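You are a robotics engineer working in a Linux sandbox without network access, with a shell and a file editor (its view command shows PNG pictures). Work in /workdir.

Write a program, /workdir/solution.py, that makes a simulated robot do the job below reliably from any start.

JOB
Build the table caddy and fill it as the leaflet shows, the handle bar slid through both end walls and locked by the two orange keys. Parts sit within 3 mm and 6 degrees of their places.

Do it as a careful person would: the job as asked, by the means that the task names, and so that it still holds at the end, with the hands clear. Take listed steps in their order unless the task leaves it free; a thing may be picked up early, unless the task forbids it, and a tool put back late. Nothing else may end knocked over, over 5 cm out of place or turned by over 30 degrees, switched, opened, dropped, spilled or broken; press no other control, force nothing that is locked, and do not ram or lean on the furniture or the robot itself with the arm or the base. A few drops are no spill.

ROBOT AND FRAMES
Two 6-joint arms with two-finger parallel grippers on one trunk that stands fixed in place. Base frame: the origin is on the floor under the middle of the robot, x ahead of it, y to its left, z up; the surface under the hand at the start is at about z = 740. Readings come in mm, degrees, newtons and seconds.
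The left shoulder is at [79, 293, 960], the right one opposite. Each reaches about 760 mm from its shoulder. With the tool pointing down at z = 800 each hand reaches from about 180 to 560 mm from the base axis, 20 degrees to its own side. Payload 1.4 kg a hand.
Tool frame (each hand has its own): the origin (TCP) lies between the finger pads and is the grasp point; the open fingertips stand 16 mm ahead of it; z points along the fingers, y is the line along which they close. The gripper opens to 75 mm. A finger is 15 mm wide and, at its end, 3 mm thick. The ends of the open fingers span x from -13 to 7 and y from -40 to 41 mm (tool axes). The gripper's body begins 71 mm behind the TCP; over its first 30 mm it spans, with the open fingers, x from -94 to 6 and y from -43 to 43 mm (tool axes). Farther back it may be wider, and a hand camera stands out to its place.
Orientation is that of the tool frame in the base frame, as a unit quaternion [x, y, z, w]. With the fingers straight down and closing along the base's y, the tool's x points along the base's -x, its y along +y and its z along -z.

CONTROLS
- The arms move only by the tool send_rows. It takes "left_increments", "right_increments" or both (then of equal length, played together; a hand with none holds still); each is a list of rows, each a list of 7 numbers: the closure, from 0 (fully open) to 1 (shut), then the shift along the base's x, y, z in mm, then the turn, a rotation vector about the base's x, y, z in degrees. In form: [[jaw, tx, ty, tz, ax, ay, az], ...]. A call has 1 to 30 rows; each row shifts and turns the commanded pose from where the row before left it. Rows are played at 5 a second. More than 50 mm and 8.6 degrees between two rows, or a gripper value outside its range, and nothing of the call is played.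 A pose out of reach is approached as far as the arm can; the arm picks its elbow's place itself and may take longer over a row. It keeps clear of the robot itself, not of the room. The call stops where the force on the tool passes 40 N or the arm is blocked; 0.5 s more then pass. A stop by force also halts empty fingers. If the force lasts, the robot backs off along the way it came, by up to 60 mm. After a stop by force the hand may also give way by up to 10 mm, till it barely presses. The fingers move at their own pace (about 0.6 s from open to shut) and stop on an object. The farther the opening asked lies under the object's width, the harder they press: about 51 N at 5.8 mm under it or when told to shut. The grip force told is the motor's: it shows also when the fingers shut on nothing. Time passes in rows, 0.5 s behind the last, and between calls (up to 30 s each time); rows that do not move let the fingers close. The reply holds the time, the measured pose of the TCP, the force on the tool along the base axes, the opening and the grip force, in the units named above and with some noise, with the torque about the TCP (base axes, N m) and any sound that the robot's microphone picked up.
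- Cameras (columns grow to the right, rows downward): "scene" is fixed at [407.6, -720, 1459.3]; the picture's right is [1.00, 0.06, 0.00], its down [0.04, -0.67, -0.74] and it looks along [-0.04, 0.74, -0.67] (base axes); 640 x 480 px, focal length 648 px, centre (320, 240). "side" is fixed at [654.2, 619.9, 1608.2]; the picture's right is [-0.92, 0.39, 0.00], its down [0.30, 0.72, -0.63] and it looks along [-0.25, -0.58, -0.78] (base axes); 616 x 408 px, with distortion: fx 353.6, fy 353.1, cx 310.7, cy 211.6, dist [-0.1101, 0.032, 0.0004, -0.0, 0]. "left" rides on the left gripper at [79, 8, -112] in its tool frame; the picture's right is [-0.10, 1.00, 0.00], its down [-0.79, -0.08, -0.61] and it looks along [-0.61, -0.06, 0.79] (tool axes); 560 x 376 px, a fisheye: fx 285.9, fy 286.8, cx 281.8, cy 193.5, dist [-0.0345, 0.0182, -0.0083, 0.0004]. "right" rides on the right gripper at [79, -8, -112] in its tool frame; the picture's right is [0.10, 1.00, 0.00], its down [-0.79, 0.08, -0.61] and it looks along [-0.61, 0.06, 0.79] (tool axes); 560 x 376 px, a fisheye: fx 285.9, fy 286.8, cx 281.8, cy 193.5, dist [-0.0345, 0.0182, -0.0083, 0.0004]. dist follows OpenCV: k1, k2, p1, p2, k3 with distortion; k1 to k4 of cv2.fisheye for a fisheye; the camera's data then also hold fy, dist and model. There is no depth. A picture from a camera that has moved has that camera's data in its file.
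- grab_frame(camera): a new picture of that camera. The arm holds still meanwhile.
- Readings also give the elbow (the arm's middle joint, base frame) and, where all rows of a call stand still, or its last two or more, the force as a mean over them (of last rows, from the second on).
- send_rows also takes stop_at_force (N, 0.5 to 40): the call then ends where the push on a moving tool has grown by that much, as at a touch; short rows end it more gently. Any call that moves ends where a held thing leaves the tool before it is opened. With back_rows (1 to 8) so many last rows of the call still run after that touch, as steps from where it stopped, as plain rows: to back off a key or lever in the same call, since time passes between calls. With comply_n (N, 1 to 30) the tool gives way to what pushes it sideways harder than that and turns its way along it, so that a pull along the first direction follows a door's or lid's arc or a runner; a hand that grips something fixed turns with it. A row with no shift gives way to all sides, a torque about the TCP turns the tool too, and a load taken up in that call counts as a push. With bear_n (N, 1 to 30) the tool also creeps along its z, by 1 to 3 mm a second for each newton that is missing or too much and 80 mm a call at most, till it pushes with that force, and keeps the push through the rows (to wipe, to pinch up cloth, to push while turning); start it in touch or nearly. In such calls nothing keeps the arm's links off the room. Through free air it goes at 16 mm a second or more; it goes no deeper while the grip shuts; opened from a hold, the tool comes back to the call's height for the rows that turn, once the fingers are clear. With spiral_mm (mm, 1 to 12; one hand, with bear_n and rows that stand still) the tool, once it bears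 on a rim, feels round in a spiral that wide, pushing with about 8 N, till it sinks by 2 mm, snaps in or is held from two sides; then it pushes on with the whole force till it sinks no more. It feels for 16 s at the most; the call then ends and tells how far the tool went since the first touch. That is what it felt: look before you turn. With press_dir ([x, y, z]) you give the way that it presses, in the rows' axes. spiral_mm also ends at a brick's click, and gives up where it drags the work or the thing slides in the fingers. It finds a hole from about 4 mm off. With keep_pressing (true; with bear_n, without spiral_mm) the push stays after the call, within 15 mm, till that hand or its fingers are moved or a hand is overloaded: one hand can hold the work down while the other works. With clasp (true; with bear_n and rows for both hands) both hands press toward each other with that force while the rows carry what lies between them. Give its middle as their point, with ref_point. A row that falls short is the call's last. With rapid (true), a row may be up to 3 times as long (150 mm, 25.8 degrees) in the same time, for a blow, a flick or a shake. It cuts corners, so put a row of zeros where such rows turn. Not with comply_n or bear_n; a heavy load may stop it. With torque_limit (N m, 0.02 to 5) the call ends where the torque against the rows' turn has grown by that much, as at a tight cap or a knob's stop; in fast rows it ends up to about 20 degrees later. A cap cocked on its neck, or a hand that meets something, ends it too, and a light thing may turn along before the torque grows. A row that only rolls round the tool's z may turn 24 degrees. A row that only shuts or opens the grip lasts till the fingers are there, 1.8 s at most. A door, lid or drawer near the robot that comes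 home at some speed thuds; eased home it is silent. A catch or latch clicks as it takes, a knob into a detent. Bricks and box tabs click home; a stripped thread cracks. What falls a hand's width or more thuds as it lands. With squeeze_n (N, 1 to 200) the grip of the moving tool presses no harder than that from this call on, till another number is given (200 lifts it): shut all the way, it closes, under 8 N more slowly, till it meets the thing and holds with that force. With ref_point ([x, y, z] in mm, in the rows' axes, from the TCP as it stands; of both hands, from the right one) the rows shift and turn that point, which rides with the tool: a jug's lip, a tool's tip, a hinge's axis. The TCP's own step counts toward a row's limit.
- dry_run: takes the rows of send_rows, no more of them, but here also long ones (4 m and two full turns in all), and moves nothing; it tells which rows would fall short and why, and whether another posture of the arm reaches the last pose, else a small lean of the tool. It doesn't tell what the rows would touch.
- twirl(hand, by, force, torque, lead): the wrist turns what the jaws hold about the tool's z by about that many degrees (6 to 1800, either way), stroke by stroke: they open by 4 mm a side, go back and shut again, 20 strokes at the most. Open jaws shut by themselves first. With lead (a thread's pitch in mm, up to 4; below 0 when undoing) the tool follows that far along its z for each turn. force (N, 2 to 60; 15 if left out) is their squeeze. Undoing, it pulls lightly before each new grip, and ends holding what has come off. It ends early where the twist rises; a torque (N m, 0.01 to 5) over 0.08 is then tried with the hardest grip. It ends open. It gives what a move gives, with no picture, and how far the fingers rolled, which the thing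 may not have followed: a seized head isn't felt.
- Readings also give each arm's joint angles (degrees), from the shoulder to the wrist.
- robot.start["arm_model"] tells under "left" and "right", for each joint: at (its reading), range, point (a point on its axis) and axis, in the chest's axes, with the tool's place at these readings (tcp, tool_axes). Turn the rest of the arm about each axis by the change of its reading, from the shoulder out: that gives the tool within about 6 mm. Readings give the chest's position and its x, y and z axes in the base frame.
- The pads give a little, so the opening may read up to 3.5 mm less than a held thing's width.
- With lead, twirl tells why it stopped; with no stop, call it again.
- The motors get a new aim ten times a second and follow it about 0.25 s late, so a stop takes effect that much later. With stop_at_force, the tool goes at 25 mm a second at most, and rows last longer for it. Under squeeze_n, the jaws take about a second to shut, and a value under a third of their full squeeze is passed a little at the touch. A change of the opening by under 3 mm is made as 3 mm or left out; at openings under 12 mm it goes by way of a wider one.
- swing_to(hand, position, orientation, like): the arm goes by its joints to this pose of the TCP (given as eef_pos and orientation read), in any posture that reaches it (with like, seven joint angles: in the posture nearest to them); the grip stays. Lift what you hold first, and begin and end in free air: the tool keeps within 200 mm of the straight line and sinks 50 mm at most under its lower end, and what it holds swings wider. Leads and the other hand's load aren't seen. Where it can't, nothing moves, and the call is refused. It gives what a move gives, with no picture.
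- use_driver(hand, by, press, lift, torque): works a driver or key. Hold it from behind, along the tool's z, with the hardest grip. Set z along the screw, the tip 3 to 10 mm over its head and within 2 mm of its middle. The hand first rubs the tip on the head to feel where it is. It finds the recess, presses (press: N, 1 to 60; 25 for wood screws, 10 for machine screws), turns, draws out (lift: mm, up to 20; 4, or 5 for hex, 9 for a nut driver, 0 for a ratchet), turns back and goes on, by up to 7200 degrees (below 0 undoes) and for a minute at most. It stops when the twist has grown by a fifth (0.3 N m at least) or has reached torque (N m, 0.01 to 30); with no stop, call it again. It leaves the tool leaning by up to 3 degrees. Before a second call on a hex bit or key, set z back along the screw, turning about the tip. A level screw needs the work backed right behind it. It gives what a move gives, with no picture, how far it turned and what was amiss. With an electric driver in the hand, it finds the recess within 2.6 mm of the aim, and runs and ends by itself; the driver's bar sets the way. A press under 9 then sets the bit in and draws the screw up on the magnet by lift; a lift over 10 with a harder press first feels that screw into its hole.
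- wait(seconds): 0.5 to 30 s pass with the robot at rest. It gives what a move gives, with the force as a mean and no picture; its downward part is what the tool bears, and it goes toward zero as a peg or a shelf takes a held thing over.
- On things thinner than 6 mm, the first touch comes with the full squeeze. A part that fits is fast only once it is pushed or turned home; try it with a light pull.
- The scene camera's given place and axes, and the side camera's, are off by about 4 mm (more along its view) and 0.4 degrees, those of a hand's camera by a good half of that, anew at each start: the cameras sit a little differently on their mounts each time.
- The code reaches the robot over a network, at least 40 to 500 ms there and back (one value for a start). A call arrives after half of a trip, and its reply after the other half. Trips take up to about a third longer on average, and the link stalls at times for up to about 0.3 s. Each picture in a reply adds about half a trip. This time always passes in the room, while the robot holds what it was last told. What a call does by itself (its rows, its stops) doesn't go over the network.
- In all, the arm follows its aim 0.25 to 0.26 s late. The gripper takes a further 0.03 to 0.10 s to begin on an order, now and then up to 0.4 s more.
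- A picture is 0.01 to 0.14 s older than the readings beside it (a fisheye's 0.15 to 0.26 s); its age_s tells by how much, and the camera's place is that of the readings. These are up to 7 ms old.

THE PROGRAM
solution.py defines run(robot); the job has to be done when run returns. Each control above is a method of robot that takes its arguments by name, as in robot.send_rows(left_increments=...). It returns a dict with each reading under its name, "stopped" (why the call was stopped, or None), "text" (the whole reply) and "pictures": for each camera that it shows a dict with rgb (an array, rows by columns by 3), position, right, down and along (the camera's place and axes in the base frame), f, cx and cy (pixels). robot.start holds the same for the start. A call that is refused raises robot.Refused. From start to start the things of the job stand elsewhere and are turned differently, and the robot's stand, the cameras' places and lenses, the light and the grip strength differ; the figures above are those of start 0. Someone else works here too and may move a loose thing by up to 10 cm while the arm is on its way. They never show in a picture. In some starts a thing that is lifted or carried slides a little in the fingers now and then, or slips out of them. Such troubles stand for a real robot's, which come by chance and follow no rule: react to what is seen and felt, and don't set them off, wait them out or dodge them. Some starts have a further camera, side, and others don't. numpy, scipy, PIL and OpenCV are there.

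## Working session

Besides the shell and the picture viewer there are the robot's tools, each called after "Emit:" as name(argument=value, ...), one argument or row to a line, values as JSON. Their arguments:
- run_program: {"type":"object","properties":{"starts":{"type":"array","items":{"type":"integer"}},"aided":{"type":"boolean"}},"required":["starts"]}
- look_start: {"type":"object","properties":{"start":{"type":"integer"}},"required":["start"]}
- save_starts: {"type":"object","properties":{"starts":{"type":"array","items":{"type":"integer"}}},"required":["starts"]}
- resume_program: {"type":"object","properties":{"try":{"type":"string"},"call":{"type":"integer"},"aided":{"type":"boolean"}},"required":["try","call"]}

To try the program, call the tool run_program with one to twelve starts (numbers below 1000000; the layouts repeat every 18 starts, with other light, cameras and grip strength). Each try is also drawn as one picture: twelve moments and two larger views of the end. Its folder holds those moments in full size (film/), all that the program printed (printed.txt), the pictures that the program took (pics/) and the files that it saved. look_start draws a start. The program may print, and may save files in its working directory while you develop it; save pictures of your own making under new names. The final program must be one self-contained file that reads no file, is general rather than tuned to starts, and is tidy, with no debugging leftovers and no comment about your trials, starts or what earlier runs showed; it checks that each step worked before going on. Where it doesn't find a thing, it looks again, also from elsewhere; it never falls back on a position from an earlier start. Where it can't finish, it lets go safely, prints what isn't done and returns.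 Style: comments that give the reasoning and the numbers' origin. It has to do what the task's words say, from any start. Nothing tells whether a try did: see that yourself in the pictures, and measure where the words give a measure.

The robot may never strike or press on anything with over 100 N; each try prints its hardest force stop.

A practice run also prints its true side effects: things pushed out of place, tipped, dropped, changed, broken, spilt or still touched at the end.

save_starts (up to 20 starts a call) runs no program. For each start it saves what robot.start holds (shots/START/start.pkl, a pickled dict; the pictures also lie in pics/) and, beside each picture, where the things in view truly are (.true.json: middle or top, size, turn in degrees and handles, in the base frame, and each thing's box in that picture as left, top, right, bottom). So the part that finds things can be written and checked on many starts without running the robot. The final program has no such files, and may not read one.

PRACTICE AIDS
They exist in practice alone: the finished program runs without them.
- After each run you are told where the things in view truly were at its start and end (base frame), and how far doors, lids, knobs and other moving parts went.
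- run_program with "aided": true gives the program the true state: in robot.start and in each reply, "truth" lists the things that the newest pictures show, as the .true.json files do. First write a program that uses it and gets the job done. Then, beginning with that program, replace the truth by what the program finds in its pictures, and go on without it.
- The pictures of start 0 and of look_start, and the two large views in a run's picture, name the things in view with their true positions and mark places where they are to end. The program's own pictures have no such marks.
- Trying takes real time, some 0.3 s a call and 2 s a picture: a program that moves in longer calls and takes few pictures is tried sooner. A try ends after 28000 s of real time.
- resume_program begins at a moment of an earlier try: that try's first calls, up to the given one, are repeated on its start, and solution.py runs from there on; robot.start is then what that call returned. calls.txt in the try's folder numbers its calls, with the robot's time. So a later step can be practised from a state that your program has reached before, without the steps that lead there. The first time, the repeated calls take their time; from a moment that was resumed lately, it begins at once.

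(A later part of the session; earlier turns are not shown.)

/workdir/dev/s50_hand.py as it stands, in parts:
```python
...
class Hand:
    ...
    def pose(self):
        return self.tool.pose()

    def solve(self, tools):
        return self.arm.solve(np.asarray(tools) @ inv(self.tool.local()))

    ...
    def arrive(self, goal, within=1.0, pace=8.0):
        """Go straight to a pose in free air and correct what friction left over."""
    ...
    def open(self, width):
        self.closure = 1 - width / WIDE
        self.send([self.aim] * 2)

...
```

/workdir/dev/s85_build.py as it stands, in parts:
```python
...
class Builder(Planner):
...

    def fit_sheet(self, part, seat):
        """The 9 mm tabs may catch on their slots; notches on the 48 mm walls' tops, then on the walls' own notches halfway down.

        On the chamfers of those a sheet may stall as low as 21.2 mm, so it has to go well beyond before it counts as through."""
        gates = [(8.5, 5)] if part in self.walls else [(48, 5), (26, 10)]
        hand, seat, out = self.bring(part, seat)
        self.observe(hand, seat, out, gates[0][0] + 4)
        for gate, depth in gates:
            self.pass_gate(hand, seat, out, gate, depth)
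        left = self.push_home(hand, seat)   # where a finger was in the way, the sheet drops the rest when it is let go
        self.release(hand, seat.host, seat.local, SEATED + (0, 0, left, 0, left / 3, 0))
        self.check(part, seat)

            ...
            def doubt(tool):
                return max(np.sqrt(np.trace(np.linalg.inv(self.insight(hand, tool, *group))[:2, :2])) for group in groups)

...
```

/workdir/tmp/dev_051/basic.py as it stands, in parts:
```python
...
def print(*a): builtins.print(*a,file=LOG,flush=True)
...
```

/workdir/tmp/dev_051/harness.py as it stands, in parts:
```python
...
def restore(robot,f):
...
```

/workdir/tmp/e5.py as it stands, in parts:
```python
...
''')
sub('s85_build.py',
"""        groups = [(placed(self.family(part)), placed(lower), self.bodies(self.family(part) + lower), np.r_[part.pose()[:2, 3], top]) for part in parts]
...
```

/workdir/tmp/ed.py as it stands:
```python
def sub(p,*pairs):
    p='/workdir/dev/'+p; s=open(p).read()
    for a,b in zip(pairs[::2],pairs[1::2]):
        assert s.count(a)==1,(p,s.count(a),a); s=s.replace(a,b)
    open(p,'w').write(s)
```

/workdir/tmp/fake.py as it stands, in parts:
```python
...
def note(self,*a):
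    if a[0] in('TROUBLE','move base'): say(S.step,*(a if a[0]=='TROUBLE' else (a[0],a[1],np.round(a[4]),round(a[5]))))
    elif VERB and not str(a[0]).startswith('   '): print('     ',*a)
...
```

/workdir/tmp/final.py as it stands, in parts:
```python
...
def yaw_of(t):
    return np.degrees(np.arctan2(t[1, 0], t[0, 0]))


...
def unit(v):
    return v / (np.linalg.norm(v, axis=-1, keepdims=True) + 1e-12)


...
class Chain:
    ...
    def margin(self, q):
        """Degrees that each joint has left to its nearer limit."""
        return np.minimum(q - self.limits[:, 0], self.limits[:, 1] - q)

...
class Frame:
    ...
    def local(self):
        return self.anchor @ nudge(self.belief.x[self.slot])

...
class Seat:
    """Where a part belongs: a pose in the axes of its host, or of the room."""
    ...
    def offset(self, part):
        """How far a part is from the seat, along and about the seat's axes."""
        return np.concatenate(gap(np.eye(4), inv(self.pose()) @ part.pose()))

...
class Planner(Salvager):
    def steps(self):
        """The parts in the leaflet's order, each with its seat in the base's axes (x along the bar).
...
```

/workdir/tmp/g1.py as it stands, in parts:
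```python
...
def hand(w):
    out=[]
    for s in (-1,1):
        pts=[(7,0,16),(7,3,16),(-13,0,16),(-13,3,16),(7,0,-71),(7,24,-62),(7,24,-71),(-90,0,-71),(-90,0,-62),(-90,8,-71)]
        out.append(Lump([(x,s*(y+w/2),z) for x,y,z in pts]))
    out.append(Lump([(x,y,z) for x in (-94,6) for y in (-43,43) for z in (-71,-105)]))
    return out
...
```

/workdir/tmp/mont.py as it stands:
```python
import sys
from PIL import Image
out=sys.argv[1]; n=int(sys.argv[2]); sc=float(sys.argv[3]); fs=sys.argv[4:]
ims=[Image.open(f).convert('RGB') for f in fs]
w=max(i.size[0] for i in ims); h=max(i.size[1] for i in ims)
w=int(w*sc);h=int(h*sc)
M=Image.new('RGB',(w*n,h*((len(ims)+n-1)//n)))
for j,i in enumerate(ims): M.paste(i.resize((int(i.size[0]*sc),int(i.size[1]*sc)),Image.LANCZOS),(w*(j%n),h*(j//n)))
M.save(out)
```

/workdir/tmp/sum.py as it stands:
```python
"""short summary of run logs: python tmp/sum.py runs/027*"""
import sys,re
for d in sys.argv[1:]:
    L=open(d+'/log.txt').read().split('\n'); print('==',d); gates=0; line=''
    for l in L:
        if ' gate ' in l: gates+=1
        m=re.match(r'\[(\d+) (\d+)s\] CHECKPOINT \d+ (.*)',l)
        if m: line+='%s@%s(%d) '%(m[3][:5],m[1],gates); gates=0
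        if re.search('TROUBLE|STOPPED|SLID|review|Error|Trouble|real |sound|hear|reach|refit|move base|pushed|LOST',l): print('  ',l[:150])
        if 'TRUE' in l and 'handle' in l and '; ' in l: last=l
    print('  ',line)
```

Emit:
run_program(
  starts=[81,82,83,84],
)

```text
start 81: the program ran to its end; ended at 1067 s after 681 calls; force stops 0; side effects: none; picture: runs/059_start81/film.png
truly, at the start (base frame, mm): caddy base middle [610.0, 126.0, 746.0], turned 176.0 degrees; side wall middle [475.0, 300.0, 778.0], turned -90.0 degrees; side wall middle [565.0, 300.0, 778.0], turned -90.0 degrees; tabbed divider middle [520.0, 300.0, 778.0], turned -90.0 degrees; cross divider middle [475.0, -105.0, 770.0], turned -90.0 degrees; end wall middle [520.0, -105.0, 815.0], turned -90.0 degrees; end wall middle [565.0, -105.0, 815.0], turned -90.0 degrees; handle bar middle [375.0, -80.0, 758.0], turned -90.0 degrees; orange key middle [413.0, -245.0, 770.0], turned -90.0 degrees; orange key middle [457.0, -245.0, 770.0], turned -90.0 degrees; salt shaker middle [379.0, 106.0, 780.0], turned -147.0 degrees; pepper shaker middle [418.0, 403.0, 780.0], turned 128.0 degrees; sauce bottle middle [601.0, 472.0, 791.0], turned -4.0 degrees; mustard bottle middle [375.0, 263.0, 791.0], turned 79.0 degrees
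truly, at the end (base frame, mm): caddy base middle [346.0, 129.0, 746.0], turned 151.0 degrees; side wall middle [373.0, 178.0, 772.0], turned 151.0 degrees; side wall middle [319.0, 80.0, 772.0], turned 151.0 degrees; tabbed divider middle [346.0, 129.0, 772.0], turned 151.0 degrees; cross divider middle [346.0, 129.0, 776.0], turned -119.0 degrees; end wall middle [297.0, 155.0, 821.0], turned -119.0 degrees; end wall middle [395.0, 102.0, 821.0], turned -119.0 degrees; handle bar middle [346.0, 129.0, 877.0], turned -28.0 degrees; orange key middle [401.0, 99.0, 886.0], turned 61.0 degrees; orange key middle [291.0, 159.0, 886.0], turned 61.0 degrees; salt shaker middle [385.0, 140.0, 792.0], turned -101.0 degrees; pepper shaker middle [335.0, 167.0, 792.0], turned 9.0 degrees; sauce bottle middle [357.0, 90.0, 803.0], turned 12.0 degrees; mustard bottle middle [307.0, 118.0, 803.0], turned 35.0 degrees; red letter v middle [415.0, -490.0, 783.0], turned -90.0 degrees; red letter i middle [475.0, -490.0, 783.0], turned -90.0 degrees
The caddy is built and filled.

start 82: the program ran to its end; ended at 1075 s after 700 calls; force stops 0; side effects: none; picture: runs/059_start82/film.png
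truly, at the start (base frame, mm): caddy base middle [297.0, 120.0, 746.0], turned 24.0 degrees; side wall middle [425.0, 300.0, 778.0], turned -90.0 degrees; side wall middle [515.0, 300.0, 778.0], turned -90.0 degrees; tabbed divider middle [470.0, 300.0, 778.0], turned -90.0 degrees; cross divider middle [425.0, -105.0, 770.0], turned -90.0 degrees; end wall middle [470.0, -105.0, 815.0], turned -90.0 degrees; end wall middle [515.0, -105.0, 815.0], turned -90.0 degrees; handle bar middle [325.0, -80.0, 758.0], turned -90.0 degrees; orange key middle [363.0, -245.0, 770.0], turned -90.0 degrees; orange key middle [407.0, -245.0, 770.0], turned -90.0 degrees; salt shaker middle [493.0, 164.0, 780.0], turned -96.0 degrees; pepper shaker middle [270.0, 263.0, 780.0], turned 23.0 degrees; sauce bottle middle [441.0, 68.0, 791.0], turned -76.0 degrees; mustard bottle middle [350.0, 343.0, 791.0], turned 119.0 degrees; leaflet middle [669.0, 212.0, 873.0], turned -91.0 degrees; red letter v middle [365.0, -490.0, 783.0], turned -90.0 degrees
truly, at the end (base frame, mm): caddy base middle [297.0, 121.0, 746.0], turned 24.0 degrees; side wall middle [275.0, 172.0, 772.0], turned 24.0 degrees; side wall middle [320.0, 70.0, 772.0], turned 24.0 degrees; tabbed divider middle [297.0, 121.0, 772.0], turned 24.0 degrees; cross divider middle [297.0, 121.0, 776.0], turned -66.0 degrees; end wall middle [246.0, 98.0, 821.0], turned -66.0 degrees; end wall middle [348.0, 143.0, 821.0], turned -66.0 degrees; handle bar middle [297.0, 121.0, 877.0], turned 24.0 degrees; orange key middle [354.0, 146.0, 886.0], turned -66.0 degrees; orange key middle [240.0, 96.0, 886.0], turned -66.0 degrees; salt shaker middle [310.0, 159.0, 792.0], turned -102.0 degrees; pepper shaker middle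 [260.0, 135.0, 792.0], turned 92.0 degrees; sauce bottle middle [333.0, 104.0, 803.0], turned -96.0 degrees; mustard bottle middle [283.0, 84.0, 803.0], turned 23.0 degrees; red letter v middle [365.0, -490.0, 783.0], turned -90.0 degrees; red letter i middle [425.0, -490.0, 783.0], turned -90.0 degrees
The caddy is built and filled.

start 83: the program ran to its end; ended at 1265 s after 756 calls; force stops 0; side effects: none; picture: runs/059_start83/film.png
truly, at the start (base frame, mm): caddy base middle [536.0, 42.0, 746.0], turned -117.0 degrees; side wall middle [475.0, 250.0, 778.0], turned -90.0 degrees; side wall middle [565.0, 250.0, 778.0], turned -90.0 degrees; tabbed divider middle [520.0, 250.0, 778.0], turned -90.0 degrees; cross divider middle [475.0, -155.0, 770.0], turned -90.0 degrees; end wall middle [520.0, -155.0, 815.0], turned -90.0 degrees; end wall middle [565.0, -155.0, 815.0], turned -90.0 degrees; handle bar middle [375.0, -130.0, 758.0], turned -90.0 degrees; orange key middle [413.0, -295.0, 770.0], turned -90.0 degrees; orange key middle [457.0, -295.0, 770.0], turned -90.0 degrees; salt shaker middle [619.0, 350.0, 780.0], turned -76.0 degrees; pepper shaker middle [331.0, 7.0, 780.0], turned 62.0 degrees; sauce bottle middle [373.0, 208.0, 791.0], turned 72.0 degrees; mustard bottle middle [590.0, 423.0, 791.0], turned 29.0 degrees
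truly, at the end (base frame, mm): caddy base middle [326.0, 42.0, 746.0], turned -149.0 degrees; side wall middle [298.0, 91.0, 772.0], turned 31.0 degrees; side wall middle [355.0, -6.0, 772.0], turned -149.0 degrees; tabbed divider middle [326.0, 43.0, 772.0], turned -149.0 degrees; cross divider middle [326.0, 43.0, 776.0], turned -59.0 degrees; end wall middle [278.0, 14.0, 821.0], turned -59.0 degrees; end wall middle [374.0, 71.0, 821.0], turned -59.0 degrees; handle bar middle [326.0, 43.0, 877.0], turned 30.0 degrees; orange key middle [380.0, 75.0, 886.0], turned 120.0 degrees; orange key middle [272.0, 11.0, 886.0], turned -59.0 degrees; salt shaker middle [335.0, 81.0, 792.0], turned -180.0 degrees; pepper shaker middle [288.0, 52.0, 792.0], turned -59.0 degrees; sauce bottle middle [365.0, 33.0, 803.0], turned 42.0 degrees; mustard bottle middle [316.0, 4.0, 803.0], turned -91.0 degrees; red letter v middle [415.0, -540.0, 783.0], turned -90.0 degrees
The caddy is built and filled.

start 84: the program ran to its end; ended at 1549 s after 703 calls; force stops 0; side effects: none; picture: runs/059_start84/film.png
truly, at the start (base frame, mm): caddy base middle [493.0, 153.0, 746.0], turned -16.0 degrees; side wall middle [475.0, 350.0, 778.0], turned -90.0 degrees; side wall middle [565.0, 350.0, 778.0], turned -90.0 degrees; tabbed divider middle [520.0, 350.0, 778.0], turned -90.0 degrees; cross divider middle [475.0, -55.0, 770.0], turned -90.0 degrees; end wall middle [520.0, -55.0, 815.0], turned -90.0 degrees; end wall middle [565.0, -55.0, 815.0], turned -90.0 degrees; handle bar middle [375.0, -30.0, 758.0], turned -90.0 degrees; orange key middle [413.0, -195.0, 770.0], turned -90.0 degrees; orange key middle [457.0, -195.0, 770.0],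 turned -90.0 degrees; salt shaker middle [633.0, 394.0, 780.0], turned 161.0 degrees; pepper shaker middle [428.0, 298.0, 780.0], turned -34.0 degrees; sauce bottle middle [346.0, 424.0, 791.0], turned -8.0 degrees; mustard bottle middle [325.0, 529.0, 791.0], turned 93.0 degrees; red letter v middle [415.0, -440.0, 783.0], turned -90.0 degrees; red letter s middle [415.0, -500.0, 783.0], turned -90.0 degrees
truly, at the end (base frame, mm): caddy base middle [304.0, 118.0, 746.0], turned 22.0 degrees; side wall middle [325.0, 66.0, 772.0], turned -158.0 degrees; side wall middle [284.0, 171.0, 772.0], turned 22.0 degrees; tabbed divider middle [304.0, 118.0, 772.0], turned 22.0 degrees; cross divider middle [304.0, 118.0, 776.0], turned -68.0 degrees; end wall middle [357.0, 139.0, 821.0], turned -68.0 degrees; end wall middle [252.0, 98.0, 821.0], turned -68.0 degrees; handle bar middle [305.0, 118.0, 877.0], turned 21.0 degrees; orange key middle [363.0, 141.0, 886.0], turned 112.0 degrees; orange key middle [246.0, 95.0, 886.0], turned -69.0 degrees; salt shaker middle [288.0, 83.0, 792.0], turned 33.0 degrees; pepper shaker middle [340.0, 103.0, 792.0], turned -72.0 degrees; sauce bottle middle [269.0, 132.0, 803.0], turned -46.0 degrees; mustard bottle middle [318.0, 155.0, 803.0], turned -169.0 degrees; red letter v middle [415.0, -440.0, 783.0], turned -90.0 degrees; red letter s middle [415.0, -500.0, 783.0], turned -90.0 degrees
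The caddy is built and filled.
```

```bash
cd /workdir; cat > tmp/j059.txt <<'EOF'
81: 346 129 746 151; 373 178 772 151; 319 80 772 151; 346 129 772 151; 346 129 776 -119; 297 155 821 -119; 395 102 821 -119; 346 129 877 -28; 401 99 886 61; 291 159 886 61; 385 140 792 -101; 335 167 792 9; 357 90 803 12; 307 118 803 35
82: 297 121 746 24; 275 172 772 24; 320 70 772 24; 297 121 772 24; 297 121 776 -66; 246 98 821 -66; 348 143 821 -66; 297 121 877 24; 354 146 886 -66; 240 96 886 -66; 310 159 792 -102; 260 135 792 92; 333 104 803 -96; 283 84 803 23
83: 326 42 746 -149; 298 91 772 31; 355 -6 772 -149; 326 43 772 -149; 326 43 776 -59; 278 14 821 -59; 374 71 821 -59; 326 43 877 30; 380 75 886 120; 272 11 886 -59; 335 81 792 -180; 288 52 792 -59; 365 33 803 42; 316 4 803 -91
84: 304 118 746 22; 325 66 772 -158; 284 171 772 22; 304 118 772 22; 304 118 776 -68; 357 139 821 -68; 252 98 821 -68; 305 118 877 21; 363 141 886 112; 246 95 886 -69; 288 83 792 33; 340 103 792 -72; 269 132 803 -46; 318 155 803 -169
EOF
python tmp/judge.py tmp/j059.txt; python tmp/sum.py runs/059* | grep -v "review\|pushed\|SLID\|move base\|real" | cut -c1-230; grep -h "gate 26" runs/059*/log.txt | sed 's/\[[^]]*\] \[/[/2' | cut -c1-120
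```

```text
81 OK   13 parts, worst 1.1 mm 1 deg | 
82 FAIL 13 parts, worst 3.0 mm 0 deg | salt 1.7 sauc 3.0
83 OK   13 parts, worst 0.8 mm 1 deg | 
84 OK   13 parts, worst 2.1 mm 1 deg | salt 1.4 sauc 2.1 must 1.7
== runs/059_start81
   surve@20(0) base@60(0) side @93(1) tabbe@127(1) side @171(2) cross@210(2) salt @254(1) peppe@295(1) sauce@345(1) musta@386(1) end w@434(2) end w@475(2) handl@562(2) key@616(1) key@677(2) 
== runs/059_start82
   surve@20(0) base@20(0) side @64(2) tabbe@98(1) side @133(1) cross@176(2) salt @222(1) peppe@261(1) sauce@360(1) musta@434(1) end w@480(2) end w@528(2) handl@611(2) key@650(1) key@696(1) 
== runs/059_start83
   surve@20(0) base@68(0) side @113(2) tabbe@147(1) side @191(2) cross@233(2) salt @333(1) peppe@375(1) sauce@417(1) musta@461(1) salt @490(0) end w@531(2) end w@573(2) handl@657(2) key@707(1) key@752(1) 
== runs/059_start84
   surve@20(0) base@38(0) side @74(1) tabbe@104(1) side @140(1) cross@181(2) salt @221(1) peppe@280(1) sauce@321(1) musta@362(1) end w@412(2) end w@454(2) handl@534(2) key@598(2) key@699(4) 
[202 350s] gate 26 [-0.5  -0.76 30.47 -0.04 -0.04  0.15] [ 1.84  0.31 15.62 -0.14 -0.03 -0.28] F [-1.3, -1.6, 0.3]
[426 698s] gate 26 [-0.76  0.43 30.34 -0.01  0.04 -0.1 ] [ 0.15 -0.23 15.74 -0.11 -0.06  0.01] F [-0.3, -0.9, 1.3]
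[467 765s] gate 26 [ 0.09  0.24 30.68 -0.07 -0.15 -0.09] [-0.04 -1.   16.1  -0.08 -0.16  0.09] F [0.3, -0.6, 0.6]
[168 275s] gate 26 [-0.37  0.31 29.64  0.08 -0.05 -0.04] [ 1.03  0.06 16.46  0.14  0.07 -0.  ] F [0.7, 0.0, 1.6]
[472 734s] gate 26 [ 0.06  0.64 30.01  0.14 -0.07 -0.22] [ 0.44  0.58 16.16 -0.2  -0.12  0.03] F [-0.2, -0.1, 0.5]
[520 806s] gate 26 [ 0.38 -0.65 30.54  0.07 -0.1  -0.02] [ 1.49 -0.05 16.25 -0.23 -0.11 -0.14] F [-0.3, 0.1, 0.0]
[225 409s] gate 26 [-0.65 -0.09 29.49 -0.14  0.02  0.12] [ 0.05 -0.12 16.19 -0.06 -0.02  0.06] F [-0.5, 0.2, 1.1]
[523 895s] gate 26 [-0.39  0.28 29.4   0.01 -0.05  0.07] [ 0.4  -0.2  15.96 -0.04 -0.04  0.04] F [-0.4, 0.0, 0.7]
[565 967s] gate 26 [-0.13  0.23 30.08  0.07  0.01  0.  ] [-0.01 -0.07 17.26  0.25  0.03 -0.01] F [0.7, -0.3, 0.4]
[173 339s] gate 26 [ 0.01 -0.9  29.49 -0.28 -0.22 -0.02] [ 0.63  0.12 16.74  0.07 -0.05 -0.13] F [1.6, -0.6, 1.0]
[404 760s] gate 26 [ 0.61  0.36 29.51 -0.09  0.03 -0.12] [-0.09 -0.53 16.61 -0.12  0.13  0.07] F [-1.0, -0.7, -0.2]
[446 838s] gate 26 [ 0.7  -0.36 29.96  0.03 -0.13  0.05] [-0.05 -1.02 16.12  0.03 -0.11  0.1 ] F [0.3, -0.5, 0.9]
```

```bash
cd /workdir; awk -F'[[ ]' '$2>=280 && $2<=450' runs/059_start82/log.txt | grep "down\|checked\|TRIM\|TROUBLE\|review\|REFIT" | sed 's/ F .*//' | cut -c1-110; cat > tmp/bt.py <<'EOF'
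import sys; sys.path[:0]=['/workdir/dev']
from harness import *
import glob
d=sys.argv[1]
for f in sorted(glob.glob(d+'/ck/[0-9]*.pk'),key=lambda f:int(os.path.basename(f)[:-3])):
    w=restore(None,f)
    if w.bottles[2].parent is w.base: print(os.path.basename(f),*[(p.name[:4],Seat(w.base,l).offset(p)[:2].round(1),p.doubt(w.base)[:2].round(2)) for p,l in w.steps() if p.round and p.parent is w.base])
print('base',w.base.pose()[:2,3],yaw_of(w.base.pose()),[ (p.name[:4],p.pose()[:2,3].round(1)) for p in w.bottles])
EOF
OMP_NUM_THREADS=1 python tmp/bt.py runs/059_start82 | cut -c1-260
```

```text
[295 453s] down [-1.03  0.28  0.61  0.    0.03 -0.03]
[296 454s] down [-0.9  -0.61  1.68  0.05  0.19 -0.14]
[297 455s] down [-1.13 -0.6   1.91 -0.14  0.13 -0.03]
[298 456s] down [-1.1  -0.27  1.92 -0.07  0.14 -0.02]
[299 457s] down [ 0.71  0.01  3.22 -0.   -0.03  0.05]
[305 464s] checked sauce bottle [ 1.95 -0.6   0.    0.    0.    0.  ]
[305 464s] TRIM
[315 479s] down [ 1.24  0.37  1.49 -0.1  -0.08  0.1 ]
[316 480s] down [ 0.49  1.22  1.36  0.06 -0.02  0.14]
[317 482s] down [ 0.74  0.2   1.36  0.03 -0.04  0.04]
[323 488s] checked sauce bottle [ 3.58 -0.28  0.    0.    0.    0.  ]
[323 488s] TRIM
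[333 504s] down [-0.11 -0.43  1.38 -0.03  0.09 -0.02]
[339 511s] checked sauce bottle [-1.95 -0.56  0.    0.    0.    0.  ]
[339 511s] TRIM
[352 530s] down [-1.66 -0.97  0.94 -0.    0.28 -0.15]
[353 531s] down [ 1.14 -0.59  1.05 -0.24 -0.02 -0.02]
[354 532s] down [ 0.82 -0.24  1.98 -0.06 -0.2  -0.02]
[360 539s] checked sauce bottle [1.51 0.2  0.   0.   0.   0.  ]
[394 599s] down [-0.1  -0.79  0.33 -0.17  0.05 -0.01]
[400 606s] checked mustard bottle [ 1.14 -1.22  0.    0.    0.    0.  ]
[400 606s] TRIM
[411 624s] down [-0.31 -0.1   0.98 -0.08  0.07  0.16]
[417 630s] checked mustard bottle [-1.33 -1.58  0.    0.    0.    0.  ]
[417 630s] TRIM
[428 648s] down [-0.07  0.12  0.04 -0.11 -0.03 -0.03]
[434 655s] checked mustard bottle [ 0.21 -0.11  0.    0.    0.    0.  ]
[440 675s] review salt shaker [ 0.44 -1.19]
[440 675s] review pepper shaker [-0.34 -0.49]
[440 675s] review sauce bottle [-0.57  1.45]
[440 675s] review mustard bottle [ 0.04 -0.05]
360.pk ('salt', array([ 0.3, -1.1]), array([0.04, 0.04])) ('pepp', array([-0.2, -0.3]), array([0.04, 0.07])) ('sauc', array([-0.6,  1.4]), array([0.15, 0.15]))
434.pk ('salt', array([ 0.3, -1.2]), array([0.04, 0.03])) ('pepp', array([-0.1, -0.2]), array([0.04, 0.04])) ('sauc', array([-0.6,  1.6]), array([0.05, 0.04])) ('must', array([0.2, 0.1]), array([0.16, 0.14]))
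480.pk ('salt', array([ 0.6, -1. ]), array([0.07, 0.1 ])) ('pepp', array([-0.4, -0.3]), array([0.07, 0.1 ])) ('sauc', array([-0.4,  1.6]), array([0.08, 0.07])) ('must', array([0.1, 0.1]), array([0.08, 0.07]))
528.pk ('salt', array([ 0.6, -1.1]), array([0.06, 0.09])) ('pepp', array([-0.4, -0.3]), array([0.06, 0.09])) ('sauc', array([-0.4,  1.6]), array([0.08, 0.07])) ('must', array([0.1, 0.2]), array([0.07, 0.06]))
611.pk ('salt', array([ 0.6, -1.1]), array([0.06, 0.08])) ('pepp', array([-0.3, -0.3]), array([0.06, 0.09])) ('sauc', array([-0.4,  1.6]), array([0.08, 0.07])) ('must', array([0.2, 0.2]), array([0.05, 0.06]))
650.pk ('salt', array([ 0.6, -1.1]), array([0.05, 0.07])) ('pepp', array([-0.3, -0.2]), array([0.05, 0.08])) ('sauc', array([-0.4,  1.6]), array([0.08, 0.07])) ('must', array([0.2, 0.1]), array([0.05, 0.06]))
696.pk ('salt', array([ 0.7, -1. ]), array([0.05, 0.07])) ('pepp', array([-0.3, -0.1]), array([0.05, 0.07])) ('sauc', array([-0.4,  1.6]), array([0.08, 0.07])) ('must', array([0.2, 0.1]), array([0.05, 0.05]))
base [295.61 119.72] -156.36525464632075 [('salt', array([309. , 157.2])), ('pepp', array([259. , 134.4])), ('sauc', array([333.5, 104. ])), ('must', array([281. ,  82.6]))]
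```

```bash
cd /workdir; awk -F'[[ ]' '$2>=434' runs/059_start82/log.txt | grep "look\|CHECK\|end wall [lr]\|bar [lr]\|key [lr]\|slid\|pushed\|home" | sed -E 's/^\[([0-9]+) [0-9]+s\] +look (.).*(sauceb:[0-9]+).*/\1\2:\3/; s/^\[([0-9]+) [0-9]+s\] +look (.).*/\1\2:-/; s/sauceb://; s/ F \[.*//' | tr '\n' ' ' | cut -c1-3500
```

```text
434r:67 [434 655s] CHECKPOINT 434 mustard bottle 438l:72 440r:86 [440 675s] end wall right [  4.07  -0.   122.14] [-0.41  0.   -0.91] 444r:76 448r:72 458l:67 460r:83 463l:71 465r:76 469l:67 471r:78 [473 736s] home [-0.02 -0.77 -0.97 -0.32 -0.02  0.01] 478l:67 480r:75 [480 744s] CHECKPOINT 480 end wall [480 744s] end wall right [  7.43  -0.   119.69] [-0.74  0.   -0.67] 484r:71 489r:69 499l:96 501r:- 506l:- 508r:14 517l:- 519r:7 [521 808s] home [-1.48 -1.71 -1.2  -0.29  0.17 -0.03] 526l:- 528r:6 [528 817s] CHECKPOINT 528 end wall [528 817s] handle bar left [75.24  0.   10.11] [ 0.28  0.   -0.96] 533l:- 538l:- 545r:13 547l:- 550r:13 552l:- 556r:13 558l:- 561r:17 563l:- [563 874s] slid 135 [135.06   0.06  -0.02  -0.17   0.07  -0.09] [295.45 119.49] 566r:17 568l:- [568 880s] slid 105 [104.72   0.04  -0.06  -0.05  -0.12   0.22] [295.51 119.47] 571r:19 573l:- [573 886s] slid 75 [74.98  0.21  0.09 -0.25 -0.16  0.21] [295.51 119.53] 576r:15 578l:- [578 892s] slid 48 [50.54 -0.61  0.6  -0.15 -0.5   0.52] [296.08 119.03] 580r:17 582l:- 587r:18 589l:- 592r:15 594l:11 597r:15 599l:0 [599 915s] slid 22 [22.86 -0.34  0.17  0.06  0.09 -0.  ] [295.98 119.5 ] 602r:17 604l:18 [604 921s] slid 1.5 [ 1.3   0.44 -0.17 -0.05 -0.1   0.1 ] [295.59 119.59] 609l:20 611r:8 [611 930s] CHECKPOINT 611 handle bar [611 930s] key left [-7.43  0.   26.69] [ 0.74  0.   -0.67] 616l:- 619l:- 625r:- 627l:5 634r:- 636l:10 [638 977s] home [ 1.12  1.7  -0.73  0.06 -0.29  0.14] 641r:-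 643l:9 [643 981s] pushed -4.8 [-0.58 -0.3   0.26  0.14 -0.05  0.14] [  0.54  -0.13 124.62] 0.5 0.8 648l:8 650r:- [650 989s] CHECKPOINT 650 key [650 989s] key right [ 2.76 -0.   29.61] [-0.28  0.   -0.96] 654r:- 658r:- 666l:7 668r:27 679l:15 681r:23 [683 1042s] home [-0.25  0.29 -0.72  0.11  0.05 -0.01] 688l:0 690r:15 694l:4 696r:17 [696 1064s] CHECKPOINT 696 key 
```

```bash
cd /workdir; awk -F'[[ ]' '$2>=490 && $2<=528' runs/059_start82/log.txt | cut -c1-170; awk '$1>=492 && $1<=522' runs/059_start82/moves.txt | awk '{print $1,$2,$3,$4,$5,"miss",$18,$19,$20,"F",$NF}'; python tmp/mont.py tmp/m.png 2 0.62 runs/059_start82/ov/{499,501,506,508}.png
```

```text
[493 764s]    shut 5.6
[499 781s]   look l leftra:91 rightr:83 keyblo:100 base:100 sidewa:88 tabbed:88 sidewa:70 endwal:81 saltsh:45 sauceb:96 key:19 key:50 endwal:76 
[501 783s]   look r endwal:66 endwal:75 saltsh:100 pepper:84 mustar:92 sidewa:100 
[506 789s]   look l leftra:94 rightr:77 keyblo:100 base:99 sidewa:78 tabbed:76 sidewa:69 endwal:78 saltsh:33 key:61 endwal:77 
[508 790s]   look r sidewa:92 endwal:70 endwal:81 saltsh:81 pepper:80 sauceb:14 mustar:77 
[512 796s] gate 48 [ 1.56 -0.01 50.16 -0.04 -0.23  0.03] [-0.2  -1.62 41.73 -0.32  0.05 -0.13] F [-0.9, -2.0, -1.4]
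[517 801s]   look l leftra:91 rightr:80 keyblo:94 base:100 sidewa:68 tabbed:76 sidewa:70 endwal:91 mustar:88 key:50 endwal:76 
[519 802s]   look r leftra:80 base:75 sidewa:93 tabbed:90 endwal:74 endwal:78 saltsh:47 pepper:77 sauceb:7 mustar:66 
[520 806s] gate 26 [ 0.38 -0.65 30.54  0.07 -0.1  -0.02] [ 1.49 -0.05 16.25 -0.23 -0.11 -0.14] F [-0.3, 0.1, 0.0]
[521 808s] home [-1.48 -1.71 -1.2  -0.29  0.17 -0.03] F [2.1, -1.3, 6.4]
[526 815s]   look l leftra:94 rightr:80 keyblo:100 base:98 tabbed:94 sidewa:92 endwal:83 saltsh:14 mustar:76 key:50 sidewa:84 endwal:89 
[528 817s]   look r leftra:83 base:100 sidewa:88 tabbed:75 sidewa:69 crossd:16 endwal:76 endwal:44 saltsh:27 pepper:69 sauceb:6 mustar:83 
[528 817s] checked end wall [-0.19 -0.09 -0.24  0.03 -0.03 -0.08]
[528 817s] TRUE  
[528 817s] CHECKPOINT 528 end wall
[528 817s] handle bar left [75.24  0.   10.11] [ 0.28  0.   -0.96]
492 r 0 1 0 miss -0.885 -0.763 -0.258 F 1.944
494 r 1 1 1 miss -0.177 0.413 1.252 F 1.814
495 l 0 1 0 miss 0.503 1.611 -0.836 F 1.17
496 r 0 1 1 miss 2.483 -0.579 -0.405 F 0.86
497 l 0 1 0 miss -1.387 -0.958 0.859 F 2.657
502 r 0 1 1 miss -0.37 -0.423 -2.283 F 0.748
503 r 0 1 1 miss -1.98 -1.652 0.693 F 4.632
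504 r 0 1 1 miss -1.188 -1.347 0.58 F 1.965
509 r 0 1 1 miss 0.126 0.761 2.074 F 3.169
510 r 0 1 1 miss -0.45 0.652 1.873 F 3.829
511 r 0 1 1 miss -0.489 0.894 1.775 F 4.338
512 r 1 1 1 miss 0.857 0.185 1.276 F 2.602
513 r 0 1 1 miss 1.687 1.493 0.301 F 3.378
514 r 0 1 1 miss 1.192 1.083 0.172 F 3.775
515 r 0 1 1 miss 0.797 0.591 0.138 F 3.982
520 r 1 1 1 miss -0.884 0.774 -0.694 F 0.316
521 r 1 1 1 miss 1.478 -0.715 -2.863 F 6.86
```

View /workdir/tmp/m.png

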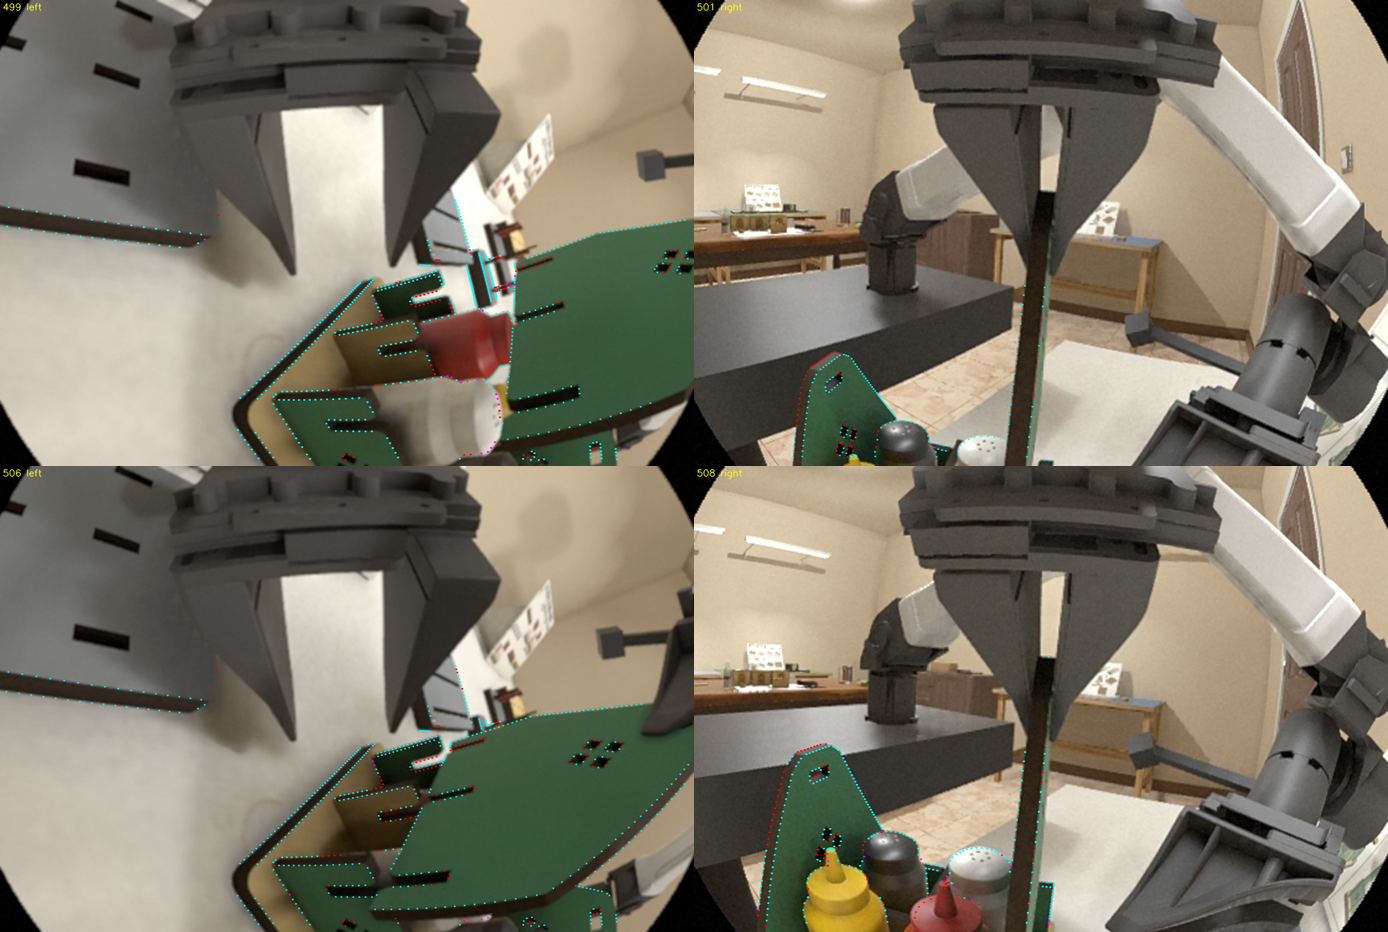

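```bash
cd /workdir; cat > tmp/nud.py <<'EOF'
"""median support of each bottle per later step"""
import re,glob,sys,numpy as np
for f in sorted(sum([glob.glob(p+'/log.txt') for p in sys.argv[1:]],[])):
    on=False; cur={}; steps=[]
    for l in open(f):
        if 'review mustard' in l: on=True; cur={}; steps=[]
        if not on: continue
        if ' look ' in l:
            for k,v in re.findall(r'(saltsh|pepper|sauceb|mustar):(\d+)',l): cur.setdefault(k,[]).append(int(v))
        m=re.search(r'CHECKPOINT \d+ (.*)',l)
        if m:
            if m[1][:3] in('end','han','key'): steps.append(cur)
            cur={}
    out=''
    for k in('saltsh','pepper','sauceb','mustar'):
        med=[int(np.median(s[k])) if k in s else -1 for s in steps]
        late=sum([s.get(k,[]) for s in steps[2:]],[])
        if late and np.median(late)<38: out+=' %s %s'%(k[:4],med)
    print(f[5:16],out)
EOF
python tmp/nud.py 'runs/04[5-8]_*' 'runs/05[7-9]_*' | awk 'NF>1{print} END{print NR" runs"}'
```

```text
048_start50  pepp [59, 32, 7, 15, 68]
048_start55  sauc [69, 61, 6, 65, 96]
059_start82  sauc [73, 41, 15, 8, 15]
059_start84  must [7, 8, 7, 18, 12]
28 runs
```

```bash
cd /workdir; export OMP_NUM_THREADS=1; cat > tmp/e9.py <<'EOF'
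import sys; sys.path.insert(0,'tmp')
from ed import sub
sub('s85_build.py',
'''    def fit_sheet(self, part, seat):
''',
'''    def skirt_bottles(self, hand, seat):
        """An end wall passes the bottles at 4 mm, which is within the arm's scatter on a long way. So it comes down farther out."""
        part, outward = hand.load, seat.local[:3, :3].T @ unit(seat.local[:3, 3])
        tools = [seat.tool(part, height * Z + 6 * outward) for height in (part.entry + 12, 56)]   # to 8 mm over the walls' tops
        if hand.chain.margin(hand.solve(tools)).min() > 0.5:
            for tool in tools:
                self.note("skirt", seat.offset(part))
                hand.arrive(tool, 2.5)
            self.note("skirt", seat.offset(part))

    def fit_sheet(self, part, seat):
''',
'''        for gate, depth in gates:
''',
'''        if part in self.ends:
            self.skirt_bottles(hand, seat)
        for gate, depth in gates:
''')
EOF
python tmp/e9.py; python tmp/build.py; timeout 500 python tmp/fake.py 10 | tail -n 2
```

```text
used once: ['run']
2872 lines; longest 140 ; over 140: 0
start 10 ok cpu 63 robot 719 views 264 309 253 242 246 212 270 192 261 277 195 235 184 197
     after end wall TROUBLE no free way for the left hand
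```

Emit:
run_program(
  starts=[100,85,86,87],
)

```text
start 100: the program ran to its end; ended at 1114 s after 628 calls; force stops 0; side effects: none; picture: runs/060_start100/film.png
truly, at the start (base frame, mm): caddy base middle [297.0, 120.0, 746.0], turned 24.0 degrees; side wall middle [425.0, 300.0, 778.0], turned -90.0 degrees; side wall middle [515.0, 300.0, 778.0], turned -90.0 degrees; tabbed divider middle [470.0, 300.0, 778.0], turned -90.0 degrees; cross divider middle [425.0, -105.0, 770.0], turned -90.0 degrees; end wall middle [470.0, -105.0, 815.0], turned -90.0 degrees; end wall middle [515.0, -105.0, 815.0], turned -90.0 degrees; handle bar middle [325.0, -80.0, 758.0], turned -90.0 degrees; orange key middle [363.0, -245.0, 770.0], turned -90.0 degrees; orange key middle [407.0, -245.0, 770.0], turned -90.0 degrees; salt shaker middle [493.0, 164.0, 780.0], turned -96.0 degrees; pepper shaker middle [269.0, 263.0, 780.0], turned 23.0 degrees; sauce bottle middle [441.0, 68.0, 791.0], turned -76.0 degrees; mustard bottle middle [350.0, 343.0, 791.0], turned 119.0 degrees; red letter v middle [365.0, -490.0, 783.0], turned -90.0 degrees; red letter i middle [425.0, -490.0, 783.0], turned -90.0 degrees
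truly, at the end (base frame, mm): caddy base middle [297.0, 121.0, 746.0], turned 23.0 degrees; side wall middle [275.0, 172.0, 772.0], turned 23.0 degrees; side wall middle [319.0, 69.0, 772.0], turned 23.0 degrees; tabbed divider middle [297.0, 121.0, 772.0], turned 23.0 degrees; cross divider middle [297.0, 120.0, 776.0], turned -67.0 degrees; end wall middle [246.0, 98.0, 821.0], turned -67.0 degrees; end wall middle [349.0, 143.0, 821.0], turned -67.0 degrees; handle bar middle [298.0, 121.0, 877.0], turned 23.0 degrees; orange key middle [356.0, 145.0, 886.0], turned -67.0 degrees; orange key middle [240.0, 97.0, 886.0], turned -67.0 degrees; salt shaker middle [312.0, 158.0, 792.0], turned -102.0 degrees; pepper shaker middle [260.0, 135.0, 792.0], turned 91.0 degrees; sauce bottle middle [333.0, 105.0, 803.0], turned -98.0 degrees; mustard bottle middle [282.0, 83.0, 803.0], turned 23.0 degrees; red letter v middle [365.0, -490.0, 783.0], turned -90.0 degrees; red letter i middle [425.0, -490.0, 783.0], turned -90.0 degrees
The caddy is built and filled.

start 85: the program ran to its end; ended at 1439 s after 757 calls; force stops 0; side effects: none; picture: runs/060_start85/film.png
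truly, at the start (base frame, mm): caddy base middle [450.0, 30.0, 746.0], turned 6.0 degrees; side wall middle [525.0, 200.0, 778.0], turned -90.0 degrees; side wall middle [615.0, 200.0, 778.0], turned -90.0 degrees; tabbed divider middle [570.0, 200.0, 778.0], turned -90.0 degrees; cross divider middle [525.0, -205.0, 770.0], turned -90.0 degrees; end wall middle [570.0, -205.0, 815.0], turned -90.0 degrees; end wall middle [615.0, -205.0, 815.0], turned -90.0 degrees; handle bar middle [425.0, -180.0, 758.0], turned -90.0 degrees; orange key middle [463.0, -345.0, 770.0], turned -90.0 degrees; orange key middle [507.0, -345.0, 770.0], turned -90.0 degrees; salt shaker middle [571.0, -22.0, 780.0], turned -178.0 degrees; pepper shaker middle [435.0, 238.0, 780.0], turned -85.0 degrees; sauce bottle middle [354.0, 351.0, 791.0], turned 100.0 degrees; mustard bottle middle [511.0, 343.0, 791.0], turned -125.0 degrees; red letter v middle [465.0, -590.0, 783.0], turned -90.0 degrees; red letter s middle [465.0, -650.0, 783.0], turned -90.0 degrees
truly, at the end (base frame, mm): caddy base middle [392.0, 24.0, 746.0], turned -104.0 degrees; side wall middle [447.0, 10.0, 772.0], turned -104.0 degrees; side wall middle [338.0, 37.0, 772.0], turned -104.0 degrees; tabbed divider middle [392.0, 24.0, 772.0], turned 76.0 degrees; cross divider middle [392.0, 24.0, 776.0], turned 166.0 degrees; end wall middle [406.0, 78.0, 821.0], turned 166.0 degrees; end wall middle [615.0, -203.0, 815.0], turned -90.0 degrees; handle bar middle [425.0, -180.0, 758.0], turned -90.0 degrees; orange key middle [463.0, -345.0, 770.0], turned -90.0 degrees; orange key middle [507.0, -345.0, 770.0], turned -90.0 degrees; salt shaker middle [412.0, -9.0, 792.0], turned 156.0 degrees; pepper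 shaker middle [425.0, 44.0, 792.0], turned -159.0 degrees; sauce bottle middle [359.0, 3.0, 803.0], turned 87.0 degrees; mustard bottle middle [371.0, 58.0, 803.0], turned 177.0 degrees
Stopped: the end wall jams in its rack. Not done: end wall, handle bar, key, key.

start 86: the program ran to its end; ended at 1310 s after 712 calls; force stops 0; side effects: none; picture: runs/060_start86/film.png
truly, at the start (base frame, mm): caddy base middle [297.0, 129.0, 746.0], turned -124.0 degrees; side wall middle [425.0, 150.0, 778.0], turned -90.0 degrees; side wall middle [515.0, 150.0, 778.0], turned -90.0 degrees; tabbed divider middle [470.0, 150.0, 778.0], turned -90.0 degrees; cross divider middle [425.0, -255.0, 770.0], turned -90.0 degrees; end wall middle [470.0, -255.0, 815.0], turned -90.0 degrees; end wall middle [515.0, -255.0, 815.0], turned -90.0 degrees; handle bar middle [325.0, -230.0, 758.0], turned -90.0 degrees; orange key middle [363.0, -395.0, 770.0], turned -90.0 degrees; orange key middle [407.0, -395.0, 770.0], turned -90.0 degrees; salt shaker middle [548.0, -85.0, 780.0], turned -11.0 degrees; pepper shaker middle [371.0, 352.0, 780.0], turned -83.0 degrees; sauce bottle middle [604.0, 307.0, 791.0], turned 140.0 degrees; mustard bottle middle [523.0, 331.0, 791.0], turned 29.0 degrees; red letter v middle [365.0, -640.0, 783.0], turned -90.0 degrees; red letter i middle [425.0, -640.0, 783.0], turned -90.0 degrees
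truly, at the end (base frame, mm): caddy base middle [298.0, -27.0, 746.0], turned 166.0 degrees; side wall middle [284.0, -81.0, 772.0], turned -14.0 degrees; side wall middle [312.0, 27.0, 772.0], turned -14.0 degrees; tabbed divider middle [298.0, -27.0, 772.0], turned -14.0 degrees; cross divider middle [298.0, -27.0, 776.0], turned -104.0 degrees; end wall middle [352.0, -41.0, 821.0], turned -104.0 degrees; end wall middle [244.0, -14.0, 821.0], turned -104.0 degrees; handle bar middle [298.0, -27.0, 877.0], turned 166.0 degrees; orange key middle [359.0, -42.0, 886.0], turned 76.0 degrees; orange key middle [238.0, -11.0, 886.0], turned 76.0 degrees; salt shaker middle [265.0, -48.0, 792.0], turned 95.0 degrees; pepper shaker middle [319.0, -62.0, 792.0], turned -128.0 degrees; sauce bottle middle [278.0, 7.0, 803.0], turned 36.0 degrees; mustard bottle middle [333.0, -7.0, 803.0], turned -31.0 degrees
The caddy is built and filled.

start 87: the program ran to its end; ended at 1141 s after 709 calls; force stops 0; side effects: none; picture: runs/060_start87/film.png
truly, at the start (base frame, mm): caddy base middle [476.0, 126.0, 746.0], turned 90.0 degrees; side wall middle [475.0, 300.0, 778.0], turned -90.0 degrees; side wall middle [565.0, 300.0, 778.0], turned -90.0 degrees; tabbed divider middle [520.0, 300.0, 778.0], turned -90.0 degrees; cross divider middle [475.0, -105.0, 770.0], turned -90.0 degrees; end wall middle [520.0, -105.0, 815.0], turned -90.0 degrees; end wall middle [565.0, -105.0, 815.0], turned -90.0 degrees; handle bar middle [375.0, -80.0, 758.0], turned -90.0 degrees; orange key middle [413.0, -245.0, 770.0], turned -90.0 degrees; orange key middle [457.0, -245.0, 770.0], turned -90.0 degrees; salt shaker middle [627.0, 224.0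, 780.0], turned -158.0 degrees; pepper shaker middle [473.0, 430.0, 780.0], turned 121.0 degrees; sauce bottle middle [322.0, 206.0, 791.0], turned -138.0 degrees; mustard bottle middle [422.0, 512.0, 791.0], turned 60.0 degrees; red letter v middle [415.0, -490.0, 783.0], turned -90.0 degrees; red letter s middle [415.0, -550.0, 783.0], turned -90.0 degrees
truly, at the end (base frame, mm): caddy base middle [330.0, 129.0, 746.0], turned 149.0 degrees; side wall middle [301.0, 80.0, 772.0], turned 149.0 degrees; side wall middle [359.0, 177.0, 772.0], turned 149.0 degrees; tabbed divider middle [330.0, 128.0, 772.0], turned 149.0 degrees; cross divider middle [330.0, 129.0, 776.0], turned -121.0 degrees; end wall middle [378.0, 99.0, 821.0], turned -121.0 degrees; end wall middle [282.0, 157.0, 821.0], turned -121.0 degrees; handle bar middle [331.0, 128.0, 877.0], turned -31.0 degrees; orange key middle [384.0, 96.0, 886.0], turned 59.0 degrees; orange key middle [277.0, 161.0, 886.0], turned 59.0 degrees; salt shaker middle [292.0, 118.0, 792.0], turned 96.0 degrees; pepper shaker middle [340.0, 91.0, 792.0], turned 45.0 degrees; sauce bottle middle [322.0, 168.0, 803.0], turned -78.0 degrees; mustard bottle middle [369.0, 138.0, 803.0], turned 44.0 degrees; red letter v middle [415.0, -490.0, 783.0], turned -90.0 degrees; red letter i middle [475.0, -490.0, 783.0], turned -90.0 degrees
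The caddy is built and filled.
```

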